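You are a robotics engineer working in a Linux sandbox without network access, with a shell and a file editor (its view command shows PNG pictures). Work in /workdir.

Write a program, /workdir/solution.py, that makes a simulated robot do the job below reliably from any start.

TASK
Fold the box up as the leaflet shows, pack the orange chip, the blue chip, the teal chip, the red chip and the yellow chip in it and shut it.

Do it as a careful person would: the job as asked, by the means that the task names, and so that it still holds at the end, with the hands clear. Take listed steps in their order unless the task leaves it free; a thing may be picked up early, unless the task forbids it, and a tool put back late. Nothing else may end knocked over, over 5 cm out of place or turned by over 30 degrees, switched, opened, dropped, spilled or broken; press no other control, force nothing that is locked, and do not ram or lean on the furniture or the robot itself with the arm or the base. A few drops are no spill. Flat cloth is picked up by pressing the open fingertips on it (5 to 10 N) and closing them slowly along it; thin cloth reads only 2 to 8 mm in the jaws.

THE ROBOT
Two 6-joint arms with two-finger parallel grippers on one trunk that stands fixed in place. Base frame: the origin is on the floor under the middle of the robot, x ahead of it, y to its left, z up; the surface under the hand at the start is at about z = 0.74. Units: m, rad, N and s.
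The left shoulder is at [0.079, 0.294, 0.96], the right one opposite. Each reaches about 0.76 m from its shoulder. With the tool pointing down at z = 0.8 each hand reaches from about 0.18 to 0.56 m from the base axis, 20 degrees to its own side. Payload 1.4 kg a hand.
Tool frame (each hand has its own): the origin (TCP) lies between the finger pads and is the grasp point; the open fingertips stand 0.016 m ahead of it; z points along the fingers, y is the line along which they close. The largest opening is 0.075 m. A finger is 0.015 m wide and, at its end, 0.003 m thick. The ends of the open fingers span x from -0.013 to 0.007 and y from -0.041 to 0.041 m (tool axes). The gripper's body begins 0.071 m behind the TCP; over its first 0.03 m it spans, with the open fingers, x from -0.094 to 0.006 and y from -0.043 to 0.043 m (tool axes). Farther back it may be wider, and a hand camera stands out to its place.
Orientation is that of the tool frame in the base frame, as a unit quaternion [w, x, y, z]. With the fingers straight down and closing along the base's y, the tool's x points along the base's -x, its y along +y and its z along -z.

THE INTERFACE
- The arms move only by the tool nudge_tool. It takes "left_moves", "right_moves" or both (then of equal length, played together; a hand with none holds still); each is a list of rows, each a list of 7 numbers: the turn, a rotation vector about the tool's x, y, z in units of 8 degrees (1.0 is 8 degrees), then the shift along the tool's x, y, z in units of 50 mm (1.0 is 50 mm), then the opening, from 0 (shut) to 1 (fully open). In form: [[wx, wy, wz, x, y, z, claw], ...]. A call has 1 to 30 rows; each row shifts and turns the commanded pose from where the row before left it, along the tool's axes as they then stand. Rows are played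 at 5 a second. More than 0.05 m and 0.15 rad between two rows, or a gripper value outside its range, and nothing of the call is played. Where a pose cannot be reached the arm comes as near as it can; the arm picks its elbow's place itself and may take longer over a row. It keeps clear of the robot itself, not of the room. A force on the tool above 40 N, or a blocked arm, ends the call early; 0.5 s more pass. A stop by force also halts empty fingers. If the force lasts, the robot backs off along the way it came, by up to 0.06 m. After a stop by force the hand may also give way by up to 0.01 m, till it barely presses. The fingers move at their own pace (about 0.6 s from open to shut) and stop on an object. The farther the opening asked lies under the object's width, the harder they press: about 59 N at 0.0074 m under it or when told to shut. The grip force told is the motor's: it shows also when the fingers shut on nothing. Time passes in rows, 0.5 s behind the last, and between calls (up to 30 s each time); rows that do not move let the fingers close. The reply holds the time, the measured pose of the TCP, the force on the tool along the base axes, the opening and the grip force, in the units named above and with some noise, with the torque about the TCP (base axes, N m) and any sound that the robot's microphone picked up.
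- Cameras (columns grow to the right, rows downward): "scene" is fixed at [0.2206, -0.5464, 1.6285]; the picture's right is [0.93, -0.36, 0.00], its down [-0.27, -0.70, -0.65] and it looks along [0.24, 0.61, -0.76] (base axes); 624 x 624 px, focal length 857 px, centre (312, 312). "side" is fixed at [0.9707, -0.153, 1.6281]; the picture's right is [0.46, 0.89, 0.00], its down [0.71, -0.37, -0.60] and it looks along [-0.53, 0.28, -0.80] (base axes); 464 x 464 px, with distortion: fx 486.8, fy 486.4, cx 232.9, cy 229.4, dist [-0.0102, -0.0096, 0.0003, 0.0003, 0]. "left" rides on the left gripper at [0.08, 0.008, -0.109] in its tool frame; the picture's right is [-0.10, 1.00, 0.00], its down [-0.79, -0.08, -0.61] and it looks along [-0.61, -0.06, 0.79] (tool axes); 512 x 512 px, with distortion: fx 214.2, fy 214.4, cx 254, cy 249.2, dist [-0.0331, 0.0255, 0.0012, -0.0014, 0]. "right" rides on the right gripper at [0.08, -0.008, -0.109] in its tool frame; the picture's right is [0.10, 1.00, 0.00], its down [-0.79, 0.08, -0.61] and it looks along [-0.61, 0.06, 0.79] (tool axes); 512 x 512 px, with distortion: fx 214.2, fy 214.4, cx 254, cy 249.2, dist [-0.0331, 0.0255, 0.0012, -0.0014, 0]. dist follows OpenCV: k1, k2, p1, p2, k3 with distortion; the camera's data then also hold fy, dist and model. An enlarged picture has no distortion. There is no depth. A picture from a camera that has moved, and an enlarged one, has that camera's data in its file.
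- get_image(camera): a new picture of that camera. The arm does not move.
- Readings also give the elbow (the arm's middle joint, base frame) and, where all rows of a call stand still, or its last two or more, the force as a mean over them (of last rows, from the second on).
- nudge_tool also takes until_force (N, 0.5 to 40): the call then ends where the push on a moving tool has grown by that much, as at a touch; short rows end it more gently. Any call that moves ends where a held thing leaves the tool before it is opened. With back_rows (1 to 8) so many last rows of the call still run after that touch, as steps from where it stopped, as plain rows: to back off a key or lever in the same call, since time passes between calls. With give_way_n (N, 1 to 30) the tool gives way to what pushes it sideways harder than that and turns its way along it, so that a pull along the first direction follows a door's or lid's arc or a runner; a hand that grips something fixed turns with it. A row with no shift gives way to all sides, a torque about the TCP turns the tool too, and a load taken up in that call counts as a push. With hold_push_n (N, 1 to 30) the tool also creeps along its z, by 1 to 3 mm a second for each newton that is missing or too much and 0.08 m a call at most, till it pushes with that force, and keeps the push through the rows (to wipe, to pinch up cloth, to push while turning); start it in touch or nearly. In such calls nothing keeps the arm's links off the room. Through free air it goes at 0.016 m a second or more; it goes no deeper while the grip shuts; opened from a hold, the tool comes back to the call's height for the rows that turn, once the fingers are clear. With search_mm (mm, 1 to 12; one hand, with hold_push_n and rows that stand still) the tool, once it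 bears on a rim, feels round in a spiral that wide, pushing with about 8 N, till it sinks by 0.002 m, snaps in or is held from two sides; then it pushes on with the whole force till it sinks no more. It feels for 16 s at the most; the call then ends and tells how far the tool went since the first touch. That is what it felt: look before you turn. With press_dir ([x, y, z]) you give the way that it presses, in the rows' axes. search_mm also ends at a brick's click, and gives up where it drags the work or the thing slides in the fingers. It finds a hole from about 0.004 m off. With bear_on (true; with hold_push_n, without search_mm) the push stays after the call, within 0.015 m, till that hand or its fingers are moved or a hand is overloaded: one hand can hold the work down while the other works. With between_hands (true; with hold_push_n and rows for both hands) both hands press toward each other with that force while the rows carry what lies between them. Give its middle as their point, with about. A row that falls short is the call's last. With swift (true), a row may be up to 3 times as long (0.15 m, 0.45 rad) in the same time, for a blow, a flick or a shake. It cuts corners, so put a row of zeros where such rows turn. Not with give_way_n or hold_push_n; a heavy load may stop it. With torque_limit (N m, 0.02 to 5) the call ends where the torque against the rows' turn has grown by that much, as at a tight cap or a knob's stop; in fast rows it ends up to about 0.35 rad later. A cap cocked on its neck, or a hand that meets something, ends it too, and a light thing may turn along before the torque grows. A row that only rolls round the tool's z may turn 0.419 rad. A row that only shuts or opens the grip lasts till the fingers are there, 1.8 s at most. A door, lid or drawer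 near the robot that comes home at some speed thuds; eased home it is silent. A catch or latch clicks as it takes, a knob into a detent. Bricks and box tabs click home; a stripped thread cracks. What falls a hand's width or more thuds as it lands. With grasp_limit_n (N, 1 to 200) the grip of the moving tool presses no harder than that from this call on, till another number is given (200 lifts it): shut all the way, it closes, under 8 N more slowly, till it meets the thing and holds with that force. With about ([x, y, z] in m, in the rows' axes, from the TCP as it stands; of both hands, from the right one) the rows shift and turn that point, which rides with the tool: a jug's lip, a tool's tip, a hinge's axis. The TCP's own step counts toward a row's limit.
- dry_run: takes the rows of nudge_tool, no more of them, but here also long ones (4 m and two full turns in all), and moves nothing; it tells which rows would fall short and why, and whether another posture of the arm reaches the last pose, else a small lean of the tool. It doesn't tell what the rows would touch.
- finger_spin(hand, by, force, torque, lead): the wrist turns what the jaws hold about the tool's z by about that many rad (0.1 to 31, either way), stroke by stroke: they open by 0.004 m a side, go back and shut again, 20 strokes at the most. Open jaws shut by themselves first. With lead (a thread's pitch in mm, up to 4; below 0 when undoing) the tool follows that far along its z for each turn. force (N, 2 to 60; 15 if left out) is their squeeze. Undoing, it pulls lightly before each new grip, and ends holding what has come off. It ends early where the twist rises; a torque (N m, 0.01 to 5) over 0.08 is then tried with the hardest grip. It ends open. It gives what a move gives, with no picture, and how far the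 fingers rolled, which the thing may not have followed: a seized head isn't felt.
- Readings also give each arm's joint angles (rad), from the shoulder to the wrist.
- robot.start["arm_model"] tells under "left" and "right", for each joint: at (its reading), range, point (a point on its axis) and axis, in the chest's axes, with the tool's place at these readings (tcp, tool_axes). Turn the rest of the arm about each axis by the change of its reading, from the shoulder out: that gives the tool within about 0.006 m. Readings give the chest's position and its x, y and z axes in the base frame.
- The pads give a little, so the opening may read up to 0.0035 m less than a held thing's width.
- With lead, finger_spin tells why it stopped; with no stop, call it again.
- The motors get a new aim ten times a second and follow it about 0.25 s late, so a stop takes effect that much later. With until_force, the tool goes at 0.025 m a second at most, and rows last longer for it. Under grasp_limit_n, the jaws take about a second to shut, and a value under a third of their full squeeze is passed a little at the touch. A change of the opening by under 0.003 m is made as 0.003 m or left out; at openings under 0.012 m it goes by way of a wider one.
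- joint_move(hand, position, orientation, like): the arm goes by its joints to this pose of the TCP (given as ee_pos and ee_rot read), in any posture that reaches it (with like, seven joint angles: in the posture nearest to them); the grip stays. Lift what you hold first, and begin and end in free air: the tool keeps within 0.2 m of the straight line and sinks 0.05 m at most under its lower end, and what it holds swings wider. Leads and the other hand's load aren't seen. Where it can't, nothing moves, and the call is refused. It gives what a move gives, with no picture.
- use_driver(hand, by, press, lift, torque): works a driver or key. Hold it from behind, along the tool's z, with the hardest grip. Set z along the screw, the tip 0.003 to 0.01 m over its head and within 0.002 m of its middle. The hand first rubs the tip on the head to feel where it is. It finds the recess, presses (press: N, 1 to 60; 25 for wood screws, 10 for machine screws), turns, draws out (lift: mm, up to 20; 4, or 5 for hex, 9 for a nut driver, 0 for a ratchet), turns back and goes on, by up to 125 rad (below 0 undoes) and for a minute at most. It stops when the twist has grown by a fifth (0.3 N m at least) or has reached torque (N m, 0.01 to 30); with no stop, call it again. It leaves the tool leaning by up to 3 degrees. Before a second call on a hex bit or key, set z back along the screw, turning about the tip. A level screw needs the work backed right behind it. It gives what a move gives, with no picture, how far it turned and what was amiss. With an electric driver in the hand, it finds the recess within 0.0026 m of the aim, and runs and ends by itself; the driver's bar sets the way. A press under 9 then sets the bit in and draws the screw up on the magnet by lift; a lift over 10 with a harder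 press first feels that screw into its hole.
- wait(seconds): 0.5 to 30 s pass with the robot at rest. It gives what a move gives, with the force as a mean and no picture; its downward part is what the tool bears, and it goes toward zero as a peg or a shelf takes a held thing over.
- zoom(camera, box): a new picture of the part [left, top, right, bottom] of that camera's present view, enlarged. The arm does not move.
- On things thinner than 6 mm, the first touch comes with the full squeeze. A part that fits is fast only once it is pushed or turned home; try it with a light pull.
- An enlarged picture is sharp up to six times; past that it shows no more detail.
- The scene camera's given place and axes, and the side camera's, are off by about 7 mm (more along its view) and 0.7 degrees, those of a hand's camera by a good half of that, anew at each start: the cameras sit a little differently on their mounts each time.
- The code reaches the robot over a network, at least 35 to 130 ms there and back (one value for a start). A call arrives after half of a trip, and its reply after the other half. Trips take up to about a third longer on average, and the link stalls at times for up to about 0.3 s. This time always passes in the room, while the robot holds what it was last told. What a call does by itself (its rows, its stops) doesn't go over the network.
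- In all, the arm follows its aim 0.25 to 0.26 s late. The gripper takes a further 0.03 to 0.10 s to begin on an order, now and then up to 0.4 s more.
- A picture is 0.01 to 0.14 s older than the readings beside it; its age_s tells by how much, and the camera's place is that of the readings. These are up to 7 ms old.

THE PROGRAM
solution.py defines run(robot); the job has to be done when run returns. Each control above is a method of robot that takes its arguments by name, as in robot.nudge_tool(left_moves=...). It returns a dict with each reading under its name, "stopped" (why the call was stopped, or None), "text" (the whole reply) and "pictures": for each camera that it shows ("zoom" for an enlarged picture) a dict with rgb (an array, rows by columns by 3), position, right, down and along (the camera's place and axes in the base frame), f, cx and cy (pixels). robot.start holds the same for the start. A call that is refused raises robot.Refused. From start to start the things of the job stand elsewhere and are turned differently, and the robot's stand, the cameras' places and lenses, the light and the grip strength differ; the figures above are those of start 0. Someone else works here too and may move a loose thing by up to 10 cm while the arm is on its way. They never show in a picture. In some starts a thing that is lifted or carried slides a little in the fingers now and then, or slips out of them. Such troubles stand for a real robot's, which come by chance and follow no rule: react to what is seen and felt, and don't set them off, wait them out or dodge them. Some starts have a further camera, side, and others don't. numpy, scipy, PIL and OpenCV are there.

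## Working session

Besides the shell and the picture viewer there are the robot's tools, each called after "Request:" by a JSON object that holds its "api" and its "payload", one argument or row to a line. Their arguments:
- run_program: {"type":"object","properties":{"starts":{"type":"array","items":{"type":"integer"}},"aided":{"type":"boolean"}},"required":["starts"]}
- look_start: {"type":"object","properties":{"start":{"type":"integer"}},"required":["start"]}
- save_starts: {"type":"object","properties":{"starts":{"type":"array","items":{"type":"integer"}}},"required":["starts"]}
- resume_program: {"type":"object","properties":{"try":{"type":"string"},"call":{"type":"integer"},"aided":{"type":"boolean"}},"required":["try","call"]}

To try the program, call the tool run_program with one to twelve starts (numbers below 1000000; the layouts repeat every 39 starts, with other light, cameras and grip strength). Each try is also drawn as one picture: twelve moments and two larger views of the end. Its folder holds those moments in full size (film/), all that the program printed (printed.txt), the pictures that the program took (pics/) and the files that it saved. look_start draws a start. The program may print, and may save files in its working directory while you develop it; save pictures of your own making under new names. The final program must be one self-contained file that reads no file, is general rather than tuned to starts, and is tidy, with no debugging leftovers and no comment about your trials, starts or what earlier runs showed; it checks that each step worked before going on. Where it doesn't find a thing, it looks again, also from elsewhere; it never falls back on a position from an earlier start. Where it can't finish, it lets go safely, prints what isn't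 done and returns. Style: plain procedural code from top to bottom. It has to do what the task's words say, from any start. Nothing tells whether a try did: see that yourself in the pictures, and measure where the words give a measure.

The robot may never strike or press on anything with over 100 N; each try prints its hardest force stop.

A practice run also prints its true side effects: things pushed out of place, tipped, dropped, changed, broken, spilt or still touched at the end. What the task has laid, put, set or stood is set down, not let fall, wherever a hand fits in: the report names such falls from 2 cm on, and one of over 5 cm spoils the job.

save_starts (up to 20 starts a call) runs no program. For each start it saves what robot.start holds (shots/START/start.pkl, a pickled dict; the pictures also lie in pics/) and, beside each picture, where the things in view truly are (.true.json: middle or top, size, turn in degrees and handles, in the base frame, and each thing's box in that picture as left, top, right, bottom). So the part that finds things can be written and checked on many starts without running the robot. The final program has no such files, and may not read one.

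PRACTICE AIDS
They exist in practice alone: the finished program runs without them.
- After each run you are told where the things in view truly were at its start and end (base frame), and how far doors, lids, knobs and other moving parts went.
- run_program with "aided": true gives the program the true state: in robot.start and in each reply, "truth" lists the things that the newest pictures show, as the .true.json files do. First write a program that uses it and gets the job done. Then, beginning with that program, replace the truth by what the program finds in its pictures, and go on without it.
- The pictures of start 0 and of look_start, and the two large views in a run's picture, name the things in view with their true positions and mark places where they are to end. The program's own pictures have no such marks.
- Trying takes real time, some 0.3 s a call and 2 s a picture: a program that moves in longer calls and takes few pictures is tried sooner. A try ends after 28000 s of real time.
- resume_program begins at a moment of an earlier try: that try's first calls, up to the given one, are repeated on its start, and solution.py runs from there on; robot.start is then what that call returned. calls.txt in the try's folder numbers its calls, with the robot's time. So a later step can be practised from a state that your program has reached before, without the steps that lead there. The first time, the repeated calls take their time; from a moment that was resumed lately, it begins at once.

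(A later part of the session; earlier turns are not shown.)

```bash
cd /workdir/runs; awk '{printf "%s:%s:%s ", $1,int($2),substr($4,1,1)}' 127_start202/calls.txt | cut -d' ' -f285-400; echo; ls 127_start202/pics/*.png | tail -12 | xargs -n1 basename | tr '\n' ' '; python3 - <<'E'
import cv2,glob,numpy as np
fs=sorted(glob.glob('127_start202/pics/*zoom.png'))[-10:]
ims=[]
for f in fs:
    im=cv2.resize(cv2.imread(f),(300,300),interpolation=cv2.INTER_AREA); cv2.putText(im,f[-12:-9],(2,14),0,.5,(0,255,255),1); ims.append(im)
cv2.imwrite('/tmp/m.png',np.vstack([np.hstack(ims[:5]),np.hstack(ims[5:])]))
E
```

```text
285:490:n 286:491:n 287:495:n 288:507:w 289:510:n 290:512:n 291:512:j 292:513:n 293:513:d 294:516:n 295:516:z 296:519:n 297:520:n 298:521:n 299:523:n 300:526:n 301:529:w 302:532:n 303:533:n 304:534:j 305:534:n 306:535:n 307:535:d 308:537:n 309:537:z 310:540:n 311:541:n 312:542:n 313:543:n 314:544:n 315:548:n 316:561:w 317:564:n 318:565:n 319:566:j 320:566:n 321:566:d 322:569:n 323:569:z 324:571:n 325:572:n 326:573:n 327:577:n 328:578:n 329:579:n 330:579:n 331:580:d 332:582:n 333:582:z 334:584:n 335:585:n 336:586:n 337:589:n 338:590:n 339:592:n 340:592:n 341:592:d 342:595:n 343:595:z 344:597:n 345:598:n 346:599:n 347:602:n 348:603:n 349:604:n 350:605:n 351:605:d 352:607:n 353:608:z 354:610:n 355:611:n 356:612:n 357:615:n 358:616:n 359:617:n 360:618:n 361:618:d 362:620:n 363:620:z 364:623:n 365:624:n 366:625:n 367:628:n 368:629:n 369:630:n 370:631:n 371:631:d 372:633:n 373:634:z 374:636:n 375:637:n 376:638:n 377:641:n 378:642:n 379:643:n 380:644:n 381:644:d 382:646:n 383:646:z 384:649:n 385:650:n 386:651:n 387:654:n 388:660:n 389:661:n 390:662:n 391:663:d 392:667:n 393:667:z 394:668:n 395:669:j 396:670:n 397:671:n 398:673:n 

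319_zoom.png 322_zoom.png 338_zoom.png 352_zoom.png 367_zoom.png 378_zoom.png 388_zoom.png 399_zoom.png 409_zoom.png 419_zoom.png 430_zoom.png 440_zoom.png 
```

View /tmp/m.png

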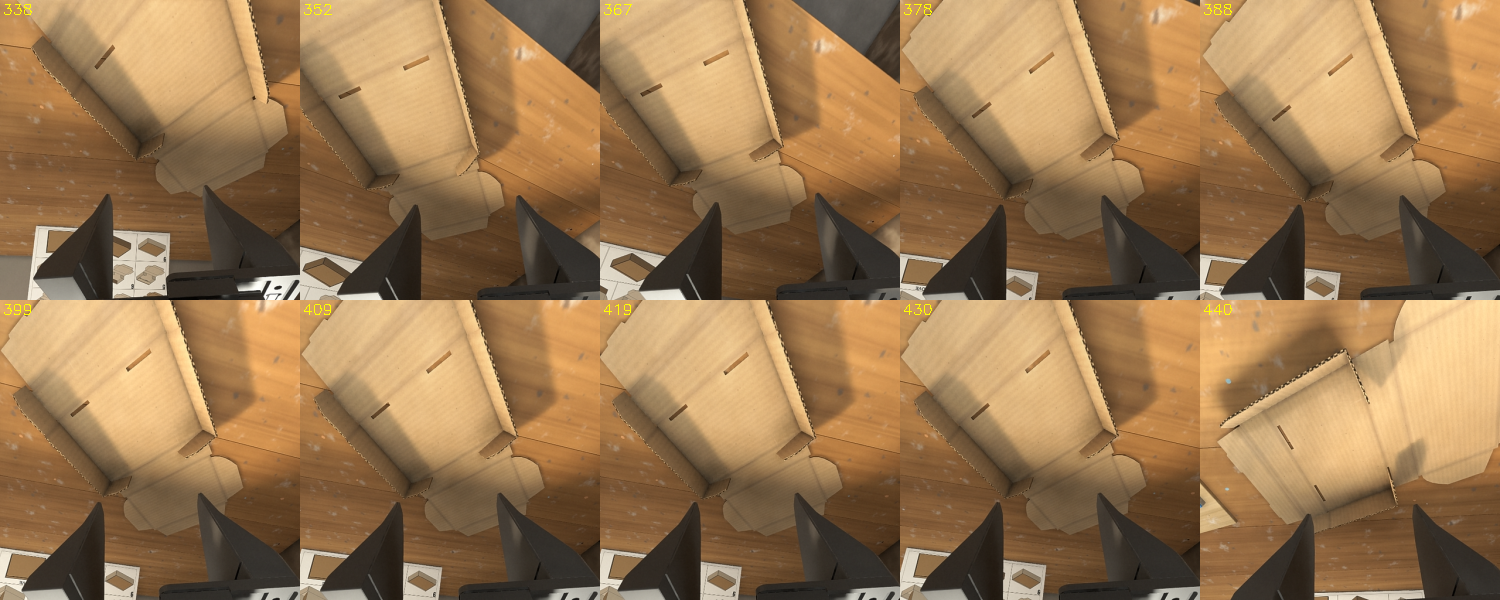

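```bash
cd /workdir; ls; wc -l src/*.py solution.py; cat src/d_fold.py
```

```text
__pycache__
dev
old
pics
runs
shots
solution.py
src
start0
   154 src/a_geom.py
   249 src/b_arm.py
    65 src/c_cam.py
   267 src/c_see_box.py
    99 src/c_see_chips.py
   147 src/c_to_look.py
   409 src/d_fold.py
   328 src/e_pack.py
    13 src/x1.py
    10 src/x2.py
    20 src/x3.py
   129 src/z_dev.py
  1732 solution.py
  3622 total
# ---------------------------------------------------------------- moving the box

def land(hand, T, gap, load, wide=np.zeros(3)):
    """Come down on T, from the side by wide, and build up the load; the touch tells how far off the hand's height was."""
    hover(hand, shifted(T, wide), gap)
    if wide.any():
        move(hand, lifted(shifted(T, wide), 0.012), step=0.02)
    settle(hand, lifted(T, 0.007))
    move(hand, [lifted(T, -0.001)] * 2 + [T] * 3, load=[None] * 2 + [(load[0] * k, load[1]) for k in (0.5, 1, 1)])
    for _ in range(2):
        error = (apply(T, load[1]) - apply(true_pose(hand), load[1]))[2] - 0.0008
        if abs(error) > 0.0005:
            ARMS[hand]["level"] = np.clip(ARMS[hand]["level"] + error, -0.007, 0.007)
            move(hand, [T] * 2, load=load)


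def slide(goal):
    """Drag the flat blank to goal under two fingertips."""
    way = (goal[:3, 3] - BOX["pose"][:3, 3]) * 1.1
    spots = apply(BOX["pose"], [(x, y, CARD / 2) for x in (-0.04, 0, 0.04) for y in (-0.02, 0.02, 0.17)])
    start = min(spots, key=lambda p: max(abs(radius("left", p + k * way) - 0.38) + 3 * max(0, 0.33 - (p + k * way)[0]) for k in (0, 1)))
    far = max(radius("left", start), radius("left", start + way))
    R = tool_axes(radial("left", start + way / 2), max(0, far - 0.41) * 4)
    path = [tip_at(start + t * way, R) for t in np.linspace(0, 1, 6)]
    press, drag = (12 * UP, (0.004, 0, TIP)), (12 * UP - 4.8 * unit(way), (0.004, 0, TIP))
    land("left", path[0], 0.06, press)
    move("left", path + path[-1:], load=drag, step=0.012, swing=0.06)
    BOX["pose"] = shifted(BOX["pose"], way / 1.1)
    move("left", [path[-1], lifted(path[-1], 0.05)])


def past_board(pose, border):
    """This pose of the box, shifted to the left as far as it takes to stay border away from the chips' board."""
    points = edge_points(pose, BOX["angles"])[0]
    points = points[points[:, 2] < TABLE + 2 * BOARD_HEIGHT]
    return shifted(pose, (0, next((y for y in np.arange(0, 0.15, 0.005) if not on_board(points + (0, y, 0), border)), 0.15), 0))


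def carry(goal, lift=0.004):
    """Take the box by a raised side as far toward goal as one grip allows."""
    start = BOX["pose"]
    a, b, swing = apply(start, MIDDLE), apply(goal, MIDDLE), wrap(yaw_of(goal) - yaw_of(start))
    grips = [frame(turn([0, s * D(90 - BOX["angles"][side]), 0]), (s * 0.0965, 0, 0)) @ frame(tool_axes(heading), (0, 0, 0.034))
             for s, side in ((1, "right side"), (-1, "left side")) if BOX["angles"][side] > 55 for heading in (D(90), D(-90))]
    if not grips:
        raise Stuck("no side stands up to carry the box by")
    for share in (1, 0.7, 0.5, 0.3):
        end = b if share == 1 else np.array([0.41, 0.35, b[2]])
        stops = [start] + [past_board(frame(turn(UP * (yaw_of(start) + swing * share * t)), a + (end - a) * t) @ frame(p=-MIDDLE),
                                      0.01 if t * share == 1 else 0.028)
                           for t in np.linspace(0, 1, max(4, int(abs(swing * share) / 0.15) + 1))[1:]]
        for pitch in (0, 15, -15, 30, -30):
            tilted = [grip @ frame(turn([0, D(pitch), 0])) for grip in grips]
            fit = [min(min(margin("left", lifted(stop @ grip, 0.05)), 0.4) - 0.08
                       - 3 * max(0, 0.25 - radius("left", (stop @ grip)[:3, 3])) for stop in stops) for grip in tilted]
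            if max(fit) > 0:
                break
        if max(fit) > 0:
            break
    grip = tilted[int(np.argmax(fit))]
    hover("left", start @ grip, 0.04)
    settle("left", lifted(start @ grip, 0.04))
    move("left", start @ grip)
    move("left", [start @ grip] * 3, 0, grasp_limit_n=20)
    if read_gap("left") > 0.0007:
        move("left", [lifted(stop @ grip, lift) for stop in stops] + [stops[-1] @ grip] * 2, step=0.015, swing=0.08)
        BOX["pose"] = stops[-1]
    move("left", [BOX["pose"] @ grip] * 2, 0.04, grasp_limit_n=200)


def stands_at(goal, near, square):
    error = inverse(goal) @ BOX["pose"]
    return np.linalg.norm(error[:3, 3]) < near and abs(yaw_of(error)) < D(square)


def bring(goal, near=0.015, square=7, how=carry):
    """Put the box at goal, unless it is near enough to it."""
    options = {}
    for _ in range(7):
        if stands_at(goal, near, 181 if how is slide else square):
            return
        attempt(how, goal, **options)
        meant = BOX["pose"]
        look()
        # A box that stays behind may have caught on the table's edge with a corner that hangs over it.
        if how is carry and not stands_at(meant, 0.02, 10):
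            options = {"lift": 0.035}
    raise Stuck("the box could not be moved into reach")


def attempt(step, *args, **options):
    """Run a step; if a move in it is stopped, free the hands so that the caller can look and try again."""
    try:
        return step(*args, **options)
    except Blocked:
        for hand in ("right", "left"):
            if true_pose(hand)[2, 3] < TABLE + 0.13:
                let_go(hand)
        return None


# ---------------------------------------------------------------- folding one crease with one hand

def facing(hand, crease):
    """+1 or -1: the way along the crease in which the hand's camera looks away from the shoulder."""
    return 1 if math.sin(radial(hand, crease[:3, 3]) - yaw_of(crease)) > 0 else -1


def astride(crease, side, inset, roll, gap, dz=0.0):
    """Jaws across the crease: one fingertip on the card, inset inside it, and the hand rolled inward about that tip."""
    R = turn([0, -roll, 0]) @ tool_axes(side * math.pi / 2)
    middle = np.array([gap / 2 * math.cos(roll) - inset, 0, CARD / 2 + dz + gap / 2 * math.sin(roll)])
    return crease @ frame(R, middle - R[:, 2] * TIP)


def inner_load(side, gap, force, share=1.0):
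    return force * UP, (0.004, side * gap * (share - 0.5), TIP)


def unhand(crease, side, inset, roll, force):
    """Open the jaws about the inner fingertip, so that the panel springs back slowly, and lift the hand."""
    gaps = np.linspace(read_gap("left"), OPEN, 5)[1:]
    move("left", [astride(crease, side, inset, roll, gap) for gap in gaps]
         + [astride(crease, side, inset, roll * k, OPEN, dz) for k, dz in ((0.5, 0.008), (0, 0.03), (0, 0.085))],
         [*gaps, OPEN, OPEN, OPEN],
         [inner_load(side, gap, force * k) for gap, k in zip(gaps, (0.8, 0.6, 0.4, 0.2))] + [None] * 3, grasp_limit_n=200)


def roll_up(name, length, goal, hold):
    """One pass at a crease: one fingertip holds the card down while the other lifts the panel's edge by a roll of the hand.

    Once the panel stands clear of the finger, the jaws shut and bend it to goal degrees. Tells whether they did.
    """
    crease, angle = crease_frame(name, BOX["pose"]), D(max(BOX["angles"][name], 0))
    side, steep = facing("left", crease), angle > D(55)
    force = 14 if steep or angle > D(28) else np.interp(radius("left", crease[:3, 3]), (0.32, 0.39), (15, 21))
    span, height = max(length * math.cos(angle), 0) + CARD / 2 * math.sin(angle), length * math.sin(angle)
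    flat, low = height < 0.002, height < 0.008
    inset = min(0.067 - span, 0.02 if flat else length + 0.006 if steep else 0.03)
    gap = min(inset + span + (0.007 if low else 0.014), OPEN)
    level = -CARD / gap
    both = inner_load(side, gap, 12, 0.75 if low else 0.85)
    land("left", astride(crease, side, inset, level, gap), gap, both, crease[:3, 0] * (0 if flat else 0.01))
    # Near the shoulder the joints' friction swells the force reading, which leaves less room under its limit.
    force = np.clip(12 + 27 - np.linalg.norm(NOW["reply"]["left_contact_force"]), 12, force)
    squeeze, both = force / 2 if height < 0.015 else 6, (force * UP, both[1])
    gaps = np.linspace(gap, inset + span - 0.004, 4)[[0, 1, 2, 3, 3, 3]]
    move("left", [astride(crease, side, inset, level, max(g, inset + span)) for g in gaps], gaps, both, grasp_limit_n=min(squeeze, 7.9))
    inset = np.clip(read_gap("left") - span, inset - 0.006, inset)
    depth = height - (span + inset) * math.sin(level)

    def width(roll):
        return inset * math.cos(roll) + math.sqrt(max(length ** 2 - (depth + inset * math.sin(roll)) ** 2, (0.6 * length) ** 2))

    def firm(roll):
        return force + 5 * math.sin(roll)

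    top = D(28 if flat else 22 if steep else 35 if height < 0.018 else 40)
    if low and read_grip("left") < 4:
        move("left", [astride(crease, side, inset, level, width(level))] * 3, width(level) - 0.006, both)
        inset = read_gap("left") - span
    rolls = np.r_[level, np.linspace(level + D(2), top, int((top - level) / (0.06 if low else 0.1)) + 1)]
    move("left", [astride(crease, side, inset, r, width(r)) for r in rolls], [width(r) - 0.006 for r in rolls],
         [both] + [inner_load(side, width(r), firm(r)) for r in rolls[1:]], swing=0.145, grasp_limit_n=squeeze)
    gap = read_gap("left")
    free = depth + inset * math.sin(top) > 0.7 * length and read_grip("left") < 3.5 and gap > width(top) - 0.01
    if free:
        # Past upright the hand rolls on, so that the outer fingertip keeps a long lever on the panel.
        angles = np.radians(np.linspace(50, goal, 40))
        rolls = np.maximum(top, np.interp(angles, (D(90), D(130)), (0, D(38))))
        widths = np.where(angles - rolls > math.pi / 2, (inset * np.sin(angles) + 0.0025) / np.sin(angles - rolls),
                          inset * np.cos(rolls) + length * np.cos(angles - rolls) + 0.0025)
        end = min(gap, widths[-1])
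        gaps = np.r_[np.linspace(gap, end, max(int((gap - end) / 0.0032), 1) + 1)[1:], end]
        rolls = np.interp(gaps, widths[::-1], rolls[::-1])
        move("left", [astride(crease, side, inset, r, g) for r, g in zip(rolls, gaps)], gaps,
             [inner_load(side, g, firm(r)) for r, g in zip(rolls, gaps)], grasp_limit_n=12)
        top = rolls[-1]
        wait(hold)
    unhand(crease, side, inset, top, firm(top))
    return free


def curl(name, length, want, goal, station):
    """Bend a panel past its place, pass by pass, until it springs back to no less than want degrees."""
    for _ in range(30):
        if BOX["angles"][name] >= want:
            return
        bring(station, 0.03, 14, carry if max(BOX["angles"]["left side"], BOX["angles"]["right side"]) > 55 else slide)
        if BOX["angles"][name] < 55:
            attempt(roll_up, name, length, min(goal, 135), 3 if want > 80 else 15)
        elif attempt(roll_up, name, length, goal, 15):
            goal = min(goal + 5, 165)
        look(name)
    if BOX["angles"][name] < want - 3:
        raise Stuck(f"the {name} does not stay folded")


def first_side():
    """The side that is easiest to fold with the blank turned as it lies, and where to drag the blank for it."""
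    yaw, choices = yaw_of(BOX["pose"]), []
    for x in np.arange(0.33, 0.52, 0.015):
        for y in np.arange(0.2, 0.5, 0.02):
            pose = flat_pose(x, y, yaw)
            low, high = apply(pose, OUTLINE).min(0), apply(pose, OUTLINE).max(0)
            crowded = max(0, 0.17 - low[0]) + max(0, high[0] - 0.64) + 0.1 * (on_board(apply(pose, OUTLINE * 1.1)) > 0)
            for name in ("right side", "left side"):
                crease = crease_frame(name, pose)
                side = facing("left", crease)
                room = min(margin("left", astride(crease, side, 0.025, roll, OPEN, dz)) for roll, dz in ((0, 0.085), (D(50), 0)))
                choices.append((min(room, 0.35) - 10 * crowded - 10 * max(0, 0.34 - crease[0, 3])
                                - 3 * abs(radius("left", crease[:3, 3]) - 0.37) - 0.5 * np.linalg.norm((pose - BOX["pose"])[:3, 3]),
                                name, pose))
    return max(choices, key=lambda choice: choice[0])[1:]


def sweep_ear(name, anchor, path, hold):
    """One fingertip holds the floor down while the other swings the ear in along path: (degrees, m from its crease)."""
    sx, sy = (int(k) for k in np.sign(PANELS[name][1][:2]))

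    def spot(degrees, r):
        return apply(BOX["pose"], (sx * (0.0965 - r * math.sin(D(degrees))), sy * (0.0656 + r * math.cos(D(degrees))), 0))

    held = spot(anchor, 0.066 if sy < 0 else 0.06)

    def pose(degrees, r, roll=D(5)):
        v = spot(degrees, r) - held
        gap = np.linalg.norm(v) / math.cos(roll)
        return astride(frame(turn(UP * math.atan2(v[1], v[0])), held), sx * sy, 0, roll, gap) @ frame(p=(-0.007, 0, 0)), gap

    T, gap = pose(*path[0], D(1.5))
    wide = min(0.009 + 0.04 * math.cos(D(BOX["angles"][PANELS[name][0]])), 0.019)
    land("left", T, gap, inner_load(sx * sy, gap, 11), T[:3, 1] * np.sign(T[:3, 1] @ (T[:3, 3] - held)) * wide)
    points = [(1 - t) * np.array(a) + t * np.array(b) for a, b in zip(path, path[1:]) for t in np.arange(0, 1, 0.2)] + [path[-1]] * 2
    poses, gaps = zip(*[pose(*point) for point in points])
    move("left", poses, gaps, [inner_load(sx * sy, gap, 11) for gap in gaps])
    wait(hold)
    move("left", poses[-2::-2], gaps[-2::-2], [inner_load(sx * sy, gap, 8) for gap in gaps[-2::-2]])
    hover("left", poses[-2::-2][-1])


def fold_ear(name, station):
    for _ in range(8):
        angle = BOX["angles"][name]
        if angle > 72:
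            return
        bring(station, 0.03, 14)
        if angle < 25:
            attempt(sweep_ear, name, 56, [(-33, 0.032), (15, 0.025), (80, 0.022)], 2)
        else:
            attempt(sweep_ear, name, 98, [(min(angle - 35, 20), 0.03), (90, 0.024), (140, 0.03)], 12)
        look(name)
    if BOX["angles"][name] < 65:
        raise Stuck(f"the {name} does not stay folded")


def square_up(name):
    """Push a side that leans out back upright."""
    crease = crease_frame(name, BOX["pose"])
    side, inset, roll = facing("left", crease), 0.035, D(4)
    land("left", astride(crease, side, inset, roll, 0.07), 0.07, inner_load(side, 0.07, 12))
    gaps = np.r_[np.linspace(0.07, inset, 8)[1:], inset, inset]
    move("left", [astride(crease, side, inset, roll, gap) for gap in gaps], gaps, [inner_load(side, gap, 12) for gap in gaps], grasp_limit_n=6)
    unhand(crease, side, inset, roll, 12)


# ---------------------------------------------------------------- the front wall

def wall_grip(hand, pitch, x, z, roll, gap):
    """Jaws across the front wall with the outer fingertip x outside its crease and z above it; roll in degrees."""
    crease = crease_frame("front wall", BOX["pose"])
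    R = turn([0, -D(roll), 0]) @ tool_axes(facing(hand, crease) * math.pi / 2, D(pitch))
    return crease @ tip_at(np.array([x - gap / 2 * math.cos(D(roll)), 0, z - gap / 2 * math.sin(D(roll))]), R, (0.005, 0, TIP))


def way(degrees):
    return np.array([math.cos(D(degrees)), math.sin(D(degrees))])


def outer_tip(gap):
    """The right hand's fingertip that lies outside the front wall, in the tool's axes."""
    return 0.005, -facing("right", crease_frame("front wall", BOX["pose"])) * gap / 2, TIP


def outside_wall():
    """How far outside the front wall's crease that fingertip is."""
    return apply(inverse(crease_frame("front wall", BOX["pose"])) @ true_pose("right"), outer_tip(read_gap("right")))[0]


def follow(pitch, last, keys):
    """Take the right hand on from the key last through keys, each with its count of rows and of corrected parts.

    A key is x, z, roll and gap as in wall_grip, and the force on the outer fingertip along x and z.
    """
    R = crease_frame("front wall", BOX["pose"])[:3, :3]
    for key, rows, corrected in keys:
        for part in np.split(np.linspace(last, key, rows * max(corrected, 1) + 1)[1:], max(corrected, 1)):
            points = [*part, part[-1]]
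            move("right", [wall_grip("right", pitch, *p[:4]) for p in points], [p[3] for p in [last, *part]],
                 [(R @ (p[4], 0, p[5]), outer_tip(p[3])) for p in points])
            last = part[-1]
            if corrected:
                correct("right", wall_grip("right", pitch, *last[:4]), 0.6)


def lift_wall(pitch, end):
    """Press a fingertip against the bend of the flat front wall and lift it, so that there is room under it afterwards."""
    out, edge = crease_frame("front wall", BOX["pose"])[:3, 0], 0.0445
    last, press = (0.062, -CARD / 2, -25, OPEN, 0, 8), (edge, 0.0025, -25, OPEN, 8, 0)
    start = wall_grip("right", pitch, *last[:4])
    hover("right", shifted(start, 0.018 * out), OPEN, 0.12)
    land("right", start, OPEN, (8 * UP, outer_tip(OPEN)), 0.018 * out)
    follow(pitch, last, [((0.058, 0.002, -25, OPEN, 0, 0), 2, 0), ((edge, 0.001, -25, OPEN, 4, 0), 4, 0)])
    # The touch tells more exactly than the cameras where the wall is.
    for _ in range(3):
        BOX["pose"] = shifted(BOX["pose"], out * np.clip(outside_wall() - edge, -0.004, 0.004))
        correct("right", wall_grip("right", pitch, *press[:4]), 0.6)
        follow(pitch, press, [(press, 2, 0)])
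    follow(pitch, press, [((*(edge * way(a + 3)), -25, OPEN, *(8 * way(a) - 5 * way(a + 90))), 4, 0) for a in (20, 40, 54)])
    wait(3)
    ARMS["right"]["trim"] = ARMS["right"]["bias"]
    follow(pitch, (*(edge * way(55)), -25, OPEN, 4, 0), [((0.06, 0.012, -25, OPEN, 0, 0), 4, 0), (end, 2, 0)])


def wrap_wall():
    """The left hand holds the floor down; the right raises the front wall and wraps the inner wall over the ears."""
    pitch, angle = far_pitch("right", apply(crease_frame("front wall", BOX["pose"]), (-0.03, 0, 0)), 30), BOX["angles"]["front wall"]

    def tips(outer, inner):
        v = np.subtract(outer, inner)
        return (*outer, math.degrees(math.atan2(v[1], v[0])), np.linalg.norm(v))

    land("left", tip_at(apply(BOX["pose"], (-0.01, 0.025, CARD / 2)), tool_axes(yaw_of(BOX["pose"]), D(10), D(-33)), (0.005, 0, TIP)),
         0, (15 * UP, (0.005, 0, TIP)))
    before, under = [(x, z, roll, 0.066, 0, 0) for x, z, roll in (((0.056, 0.005, -35), (0.038, 0.005, -38)) if angle < 30
                                                                   else ((0.05, 0.025, -48), (0.038, 0.015, -48)))]
    if angle < 12:
        lift_wall(pitch, before)
    else:
        hover("right", wall_grip("right", pitch, *before[:4]), before[3], 0.12)
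        settle("right", wall_grip("right", pitch, *before[:4]))
    follow(pitch, before, [(under, 4, 1), (under, 1, 0)])
    if outside_wall() > 0.042:
        follow(pitch, under, [(before, 4, 0)])
        raise Blocked("there is no room under the front wall")
    follow(pitch, under, [((*(0.029 * way(a - 3)), roll, 0.066, *(-5 * way(a + 90))), 2, 2) for a, roll in ((30, -48), (60, -54))]
           + [((0.007, 0.029, -57, 0.066, 4, -1), 2, 2), ((0.007, 0.029, -57, 0.048, 3, -1), 2, 3),
              ((*tips((0.008, 0.029), (-0.026, 0.046)), 1, 5), 2, 4), ((*tips((0.006, 0.023), (-0.024, 0.031)), 1, 4), 2, 3),
              ((*tips((0.004, 0.016), (-0.018, 0.018)), 0, 2), 2, 3)])
    # The tabs drag on the floor; rocking the shutting jaws walks them up to their slots.
    move("right", [wall_grip("right", pitch, 0.004, 0.009, 3, 0.022)] * 3, 0.022)
    for k, roll in enumerate((3, -2, -7, -12, 2, -4, -10) * 2):
        if k > 3 and read_gap("right") < 0.0105:
            break
        move("right", [wall_grip("right", pitch, 0.003, 0.009, roll, read_gap("right"))] * 3, 0, grasp_limit_n=40)
    # A push down drives the tabs into the slots, so that the wall stays when the jaws open.
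    T = wall_grip("right", pitch, 0.003, 0.012, 0, 0.009)
    for force in (6, 11, 16, 20, 24):
        if force < 20 or NOW["clicks"] < 2:
            move("right", [T] * 3, 0, (force * UP, (0.005, 0, TIP)), grasp_limit_n=25)
    move("right", [T] * 2, 0, (4 * UP, (0.005, 0, TIP)))
    move("right", [T] * 3, 0.03, grasp_limit_n=200)
    ARMS["right"]["trim"] = ARMS["right"]["bias"]
    BOX["angles"].update(WRAPPED)
    rise("right", 0.07)
    park("right")
    move("left", true_pose("left"))


def seat_tabs(squeeze, push):
    """Pinch the double wall and push it down until both tabs click into their slots."""
    def grip(z):
        return wall_grip("left", 0, -0.003, z, 0, 0)

    hover("left", grip(0.025), 0.03)
    settle("left", grip(0.06))
    move("left", [grip(0.025)] * 2)
    move("left", [grip(0.025)] * 4, 0, grasp_limit_n=squeeze)
    for force in np.linspace(push - 18, push, 4):
        if NOW["clicks"] < 2:
            move("left", [grip(0.022)] * 3, 0, (force * UP, (0.005, 0, TIP)))
    move("left", [grip(0.022)] * 4, 0.02, grasp_limit_n=200)


def tip_back():
    """Rock the box back over its rear crease, so that the back wall and the lid stand off the table afterwards."""
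    def rocked(degrees):
        return BOX["pose"] @ hinge(PANELS["back wall"][1], (-1, 0, 0), D(degrees))

    grip = max((frame(tool_axes(0, D(pitch)), (0, -0.066, 0.028)) for pitch in range(0, 45, 5)),
               key=lambda grip: min(margin("left", rocked(a) @ grip) for a in (0, 40, 80)))
    hover("left", rocked(0) @ grip, 0.035, 0.09)
    settle("left", lifted(rocked(0) @ grip, 0.04))
    move("left", rocked(0) @ grip)
    move("left", [rocked(0) @ grip] * 3, 0, grasp_limit_n=200)
    move("left", [rocked(a) @ grip for a in np.linspace(0, 80, 15)])
    wait(15)
    move("left", [rocked(a) @ grip for a in np.linspace(80, 0, 14)] + [rocked(0) @ grip])
    move("left", [rocked(0) @ grip] * 2, 0.035)


def raise_back(station):
    for _ in range(3):
        bring(station)
        attempt(tip_back)
        look("back wall")
        if BOX["angles"]["back wall"] > 22:
            return
    raise Stuck("the back wall does not stay up")
```

```bash
cd /workdir; cat src/e_pack.py
```

```text
# ---------------------------------------------------------------- packing

# Where the chips go on the box's floor, in their order: the back row first, then the front row.
SPOTS = {"orange": (-0.044, 0.034), "blue": (0.044, 0.034), "teal": (0, 0.034), "red": (-0.033, -0.022), "yellow": (0.033, -0.022)}
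# How far each hand is tipped for a chip, in degrees, best first.
PITCHES = {"right": (36, 44, 20, 8, 52), "left": (10, 22, 36, 44)}


def packing_hand():
    """The right hand, unless the board keeps the box too far from it."""
    return "right" if radius("right", clear_of_board(FOR_PACKING)[:3, 3]) < 0.62 else "left"


def chip_grip(point, heading, pitch, dz=0.0):
    """The pose of a hand for a chip whose underside has its middle at point; pitch in degrees."""
    return tip_at(point + (0.006 + dz) * UP, tool_axes(heading, D(pitch)), (0.003, 0, TIP))


def chip_spot(hand, colour, pitch):
    """The hand's pose for setting down a chip that it took at this pitch; a chip that has to be tipped lands on one edge first."""
    spot = apply(BOX["pose"], (*SPOTS[colour], CARD / 2))
    needed = far_pitch(hand, spot, min(pitch, 36))
    tipped = math.sin(D(needed - pitch))
    return chip_grip(spot - 0.012 * tipped * BOX["pose"][:3, 1], yaw_of(BOX["pose"]) + math.pi / 2, needed, 0.0005 + abs(tipped) * CHIP_WIDTH / 2)


def make_room(hand):
    """Push the first two chips apart by opening the jaws between them."""
    T = chip_spot(hand, "teal", PITCHES[hand][0])
    hover(hand, T, 0.02, 0.062)
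    settle(hand, lifted(T, 0.025))
    move(hand, [T] * 2)
    move(hand, [T] * 6, np.linspace(0.02, 0.057, 6))
    hover(hand, T, 0.05, 0.062)


def holds_chip(hand):
    return abs(read_gap(hand) - CHIP_WIDTH) < 0.005


def chip_way(start, end):
    """Poses that take a held chip from over start to over end: low, and higher only where it crosses the box's wall."""
    whole = twist_of(inverse(start) @ end)
    poses = [start @ twist(whole * t) for t in np.linspace(0, 1, int(np.linalg.norm(whole[3:]) / 0.018) + 2)]
    apart = [np.linalg.norm(np.maximum(abs(apply(inverse(BOX["pose"]), T[:3, 3])[:2]) - (0.098, 0.07), 0)) for T in poses]
    return [lifted(T, dz) for T, dz in zip(poses, np.interp(apart, (0.055, 0.085), (0.062, 0.03)))]


def set_down(hand, T):
    settle(hand, lifted(T, 0.05), holding=True)
    settle(hand, lifted(T, 0.02), holding=True)
    move(hand, [T] * 3, holding=True)
    move(hand, [T] * 3, 0.055)
    hover(hand, T, None, 0.062)


def put_chip(hand, colour, chip):
    point = chip[:3, 3]
    headings = sorted((yaw_of(chip) + k * math.pi / 2 for k in range(4)), key=lambda a: -math.cos(a - radial(hand, point) - 0.2))
    rise(hand, 0.062)
    for heading, pitch in [(heading, far_pitch(hand, point, least)) for least in PITCHES[hand] for heading in headings[:3]]:
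        grip, spot = chip_grip(point, heading, pitch), chip_spot(hand, colour, pitch)
        way = chip_way(grip, spot)
        if can_go(hand, [lifted(grip, 0.06), lifted(grip, -0.003), *way[::-4][::-1]]):
            break
    else:
        raise Stuck(f"the {colour} chip is out of reach")
    hover(hand, grip, 0.07, 0.062)
    settle(hand, lifted(grip, 0.025))
    move(hand, [grip] * 2)
    move(hand, [grip] * 4, 0, grasp_limit_n=200)
    if not holds_chip(hand):
        raise Blocked("the fingers missed the chip")
    move(hand, way[0], step=0.008, holding=True)
    try:
        move(hand, way, holding=True)
    except Blocked:
        if holds_chip(hand):
            passed = int(np.argmin([np.linalg.norm((T - true_pose(hand))[:3, 3]) for T in way]))
            move(hand, way[passed::-1], holding=True)
            set_down(hand, grip)
        raise
    set_down(hand, spot)


def ready_to_pack():
    """Put the box where it is packed and shut, unless it stands there."""
    station = clear_of_board(FOR_PACKING)
    if not stands_at(station, 0.022, 10):
        park("right")
        bring(station)
        park("left", 0.16)
        look(hand=packing_hand())


def pack(colour):
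    hand = packing_hand()
    for tolerance in (0.014, 0.02, 1, 1, 1):
        ready_to_pack()
        if colour == "teal":
            attempt(make_room, hand)
        attempt(put_chip, hand, colour, find_chip(hand, colour))
        chip = sight_chip(look(hand=hand), colour, BOX["pose"][:3, 3], 0.06)
        if chip is not None and in_box(chip[:3, 3], 0.015):
            CHIPS[colour] = chip[:3, 3]
            if colour == "yellow" or math.dist(apply(inverse(BOX["pose"]), CHIPS[colour])[:2], SPOTS[colour]) < tolerance:
                return
    raise Stuck(f"the {colour} chip is not in the box")


# ---------------------------------------------------------------- shutting

PRESSER, BRACE, PUSHER = (0.006, -0.035, TIP), (0.006, 0.035, TIP), (-0.003, 0, TIP)


def on_lid(back, lid, along=0.066, lean=None):
    """The left hand with one fingertip on the lid, along from its crease; on a low lid the other one braces the back wall."""
    face = panel_frames(BOX["pose"], {"back wall": back, "lid": lid})["lid"]
    point = (apply(face, (0, 0.114 + along, -CARD / 2)) if back + lid >= 90
             else apply(face, (0, 0.2422, -CARD / 2)) - (0.128 - along) * UP)
    lean = lean or np.interp(lid, (50, 64, 78, 90), (32, 35, 26, 22))
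    return tip_at(point, tool_axes(yaw_of(BOX["pose"]), D(28), -D(lean)), PRESSER)


def in_front(y, z):
    """The right hand as a flat pusher, with the edge of its shut fingers along the front wall."""
    return BOX["pose"] @ tip_at(np.array([0, y, z]), tool_axes(math.pi / 2, D(52)) @ turn(UP * math.pi / 2), PUSHER)


def in_box_frame(hand, point):
    return apply(inverse(BOX["pose"]) @ true_pose(hand), point)


def lower_lid():
    """The right hand keeps the box from sliding while the left raises the back wall and brings the lid most of the way down."""
    hover("right", in_front(-0.095, 0.022), 0, 0.062)
    settle("right", in_front(-0.085, 0.022))
    move("right", in_front(-0.072, 0.022))
    # A lid that is bent already is pushed next to its crease, or its wings would come down on the ears.
    back, lid = BOX["angles"]["back wall"], BOX["angles"]["lid"]
    back, lid, along, lean = (back + lid, 0, 0.1, 32) if lid < 15 else (back, min(lid, 56), 0.006, 12)
    behind = shifted(on_lid(back, lid, along, lean), BOX["pose"][:3, 1] * 0.018)
    move("left", lifted(behind, 0.04), 0.07)
    settle("left", behind)
    move("left", [on_lid(a, lid, along, lean) for a in np.linspace(back, 90, 8)])
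    move("left", [on_lid(90, lid + 4 * t, along + (0.066 - along) * t, lean + (32 - lean) * t) for t in (0.3, 0.6, 1, 1)])
    move("left", [on_lid(90, a) for a in (10, 18, 26, 34, 42, 50, 56, 61, 64) if a > lid + 4])


def tuck_flap(deeper):
    """The right hand bends the flap in while the lid is still high, then both hands go down. Tells whether the flap is inside."""
    def held():
        """How far the box has given way, and the lid's angle, by where the left hand's fingertips are."""
        slack, (_, y, z) = in_box_frame("left", BRACE)[1] - 0.0705, in_box_frame("left", PRESSER)
        return slack, math.degrees(math.atan2(0.069 + slack - y, z - 0.0465))

    def push(flap):
        slack, lid = held()
        _, y, z = apply(panel_frames(np.eye(4), {"back wall": 90, "lid": lid, "flap": flap})["flap"], (0, 0.2652, -CARD / 2))
        T = in_front(y + slack - 0.001 + deeper * (flap > 90), max(z - 0.002, 0.054))
        move("right", [T] * 2, step=0.008)
        correct("right", T, 0.7)

    move("left", [on_lid(90, 64)] * 2)
    move("right", in_front(-0.105, in_box_frame("right", PUSHER)[2] + 0.005))
    for _ in range(2):
        correct("left", on_lid(90, 64), 0.7)
        move("left", [on_lid(90, 64)] * 2)
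    move("right", in_front(-0.105, 0.1))
    for flap in (30, 45, 60, 75, 90, 102, 112, 118):
        push(flap)
    for lid in np.arange(66, 84, 2.5):
        if held()[1] < 75:
            move("left", [on_lid(90, lid)] * 2, load=(2 * UP, PRESSER))
            push(118)
    move("left", [on_lid(90, 82)] * 3, load=(6 * UP, PRESSER))
    ARMS["left"]["trim"], ARMS["right"]["trim"] = ARMS["left"]["bias"], ARMS["right"]["bias"]
    return held()[1] > 78


def leave_lid(T):
    move("left", [shifted(T, z * (UP + BOX["pose"][:3, 1] / 2)) for z in (0, 0.005, 0.01, 0.02, 0.03, 0.05, 0.08)])


def close_lid():
    try:
        lower_lid()
        if not any(tuck_flap(deeper) for deeper in (0, 0.003, 0.005)):
            raise Blocked("the flap does not go in")
    except Blocked:
        if true_pose("left")[2, 3] < TABLE + 0.13:
            leave_lid(true_pose("left"))
        raise
    finally:
        # The right hand may stand under the flap, so it backs out before it rises.
        move("right", in_front(-0.115, in_box_frame("right", PUSHER)[2] + 0.015))
    move("left", [on_lid(90, lid) for lid in (85, 88, 90, 90)], load=(10 * UP, PRESSER))
    wait(20)
    leave_lid(on_lid(90, 90))


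def shut():
    if BOX["angles"]["back wall"] + BOX["angles"]["lid"] < 100:
        ready_to_pack()
    park("left", 0.16)
    for _ in range(3):
        attempt(close_lid)
        park("left")
        BOX["angles"].update(GUESSES[-1])
        look("back wall", "lid", "flap", hand="right")
        if BOX["angles"]["back wall"] > 80 and BOX["angles"]["lid"] > 84:
            return
    raise Stuck("the lid does not stay shut")


# ---------------------------------------------------------------- the job

# Where the box is put for each step, so that the hands reach it: x, y, its turn in degrees, and the room it needs in front.
FOR_SIDES = (0.375, 0.4, -45, 0.17)
FOR_FRONT_EARS = (0.4, 0.28, 22, 0.18)
FOR_FRONT_WALL = (0.345, 0.235, 22, 0.123)
FOR_RIGHT_WING = (0.35, 0.228, 18, 0.08)
FOR_LEFT_WING = (0.35, 0.245, -28, 0.08)
FOR_BACK_WALL = (0.39, 0.25, 0, 0.095)
FOR_PACKING = (0.374, 0.19, -25, 0.072)


def clear_of_board(station):
    """The station's pose, swung about the left shoulder as far as it takes to keep off the chips' board."""
    x, y, degrees, room = station
    front = [(across, -ahead, 0) for across in np.linspace(-0.1, 0.1, 11) for ahead in (room, room - 0.03)]
    poses = [hinge(SHOULDER["left"], UP, D(swing)) @ flat_pose(x, y, D(degrees)) for swing in range(30)]
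    return past_board(next((pose for pose in poses if not on_board(apply(pose, front), 0.01)), poses[-1]), 0.01)


def fold_sides():
    if max(BOX["angles"]["left side"], BOX["angles"]["right side"]) < 76:
        name, station = first_side()
        bring(station, 0.025, how=slide)
        curl(name, 0.045, 79, 150, station)
    station = clear_of_board(FOR_SIDES)
    bring(station)
    for name, want in zip(sorted(("left side", "right side"), key=BOX["angles"].get), (79, 72)):
        curl(name, 0.045, want, 150, station)


def fold_ears():
    for end, station in (("back", FOR_SIDES), ("front", FOR_FRONT_EARS)):
        station = clear_of_board(station)
        bring(station)
        fold_ear(f"right {end} ear", station)
        fold_ear(f"left {end} ear", station)
    for name in ("right side", "left side"):
        attempt(square_up, name)
        look(name)


def fold_front_wall():
    def wrapped():
        return BOX["angles"]["front wall"] > 78 and BOX["angles"]["wall top"] + BOX["angles"]["inner wall"] > 150

    pushes = [(25, 28), (40, 32), (14, 32), (200, 34)]
    for _ in range(7):
        if not wrapped():
            if BOX["angles"]["front wall"] < 12:
                BOX["angles"].update({"wall top": BOX["angles"]["wall top"] + BOX["angles"]["inner wall"], "inner wall": 0})
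                curl("wall top", 0.0483, 67, 135, clear_of_board(FOR_FRONT_EARS))
            bring(clear_of_board(FOR_FRONT_WALL))
            park("left")
            by_left = BOX["pose"]
            look("front wall", hand="right")
            apart = twist_of(inverse(BOX["pose"]) @ by_left)
            if np.linalg.norm(apart[3:]) < 0.015:
                BOX["pose"] = BOX["pose"] @ twist(apart / 2)
            NOW["clicks"] = 0
            attempt(wrap_wall)
            park("right")
        elif pushes:
            attempt(seat_tabs, *pushes.pop(0))
        look("front wall", "wall top", "inner wall")
        if wrapped() and NOW["clicks"] >= 2:
            BOX.update(wrapped=True, angles={**BOX["angles"], **WRAPPED})
            return
    raise Stuck("the tabs did not click into their slots" if wrapped() else "the front wall does not stay wrapped")


def crease_lid():
    curl("right wing", 0.037, 86, 155, clear_of_board(FOR_RIGHT_WING))
    curl("left wing", 0.037, 86, 155, clear_of_board(FOR_LEFT_WING))
    # The flap is left short of square: its spring against the inner wall is what holds the lid shut.
    curl("flap", 0.0366, 55, 112, clear_of_board(FOR_BACK_WALL))


def fold_back_wall():
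    raise_back(clear_of_board(FOR_BACK_WALL))


def persist(step, *args):
    """Run a step; where a move between its checked parts is stopped, clear the hands and take the step up again."""
    for _ in range(3):
        try:
            return step(*args)
        except Blocked:
            clear_hands()
    return step(*args)


def clear_hands():
    for hand in ("right", "left"):
        attempt(let_go, hand)
        attempt(park, hand, 0.16)


def run(robot):
    wake(robot)
    steps = [("find the blank", calibrate), ("find the chips", find_board), ("fold the sides", fold_sides), ("fold the ears", fold_ears),
             ("fold the front wall", fold_front_wall),
             ("crease the wings and the flap", crease_lid), ("raise the back wall", fold_back_wall),
             *[(f"pack the {colour} chip", pack, colour) for colour in SPOTS], ("shut the lid", shut)]
    for done, (_, step, *args) in enumerate(steps):
        try:
            persist(step, *args)
        except (Stuck, Blocked, robot.Refused) as trouble:
            print(f"Stopped: {trouble}. Not done: {', '.join(name for name, *_ in steps[done:])}.")
            break
    else:
        print("The box is folded, packed and shut.")
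    clear_hands()
```

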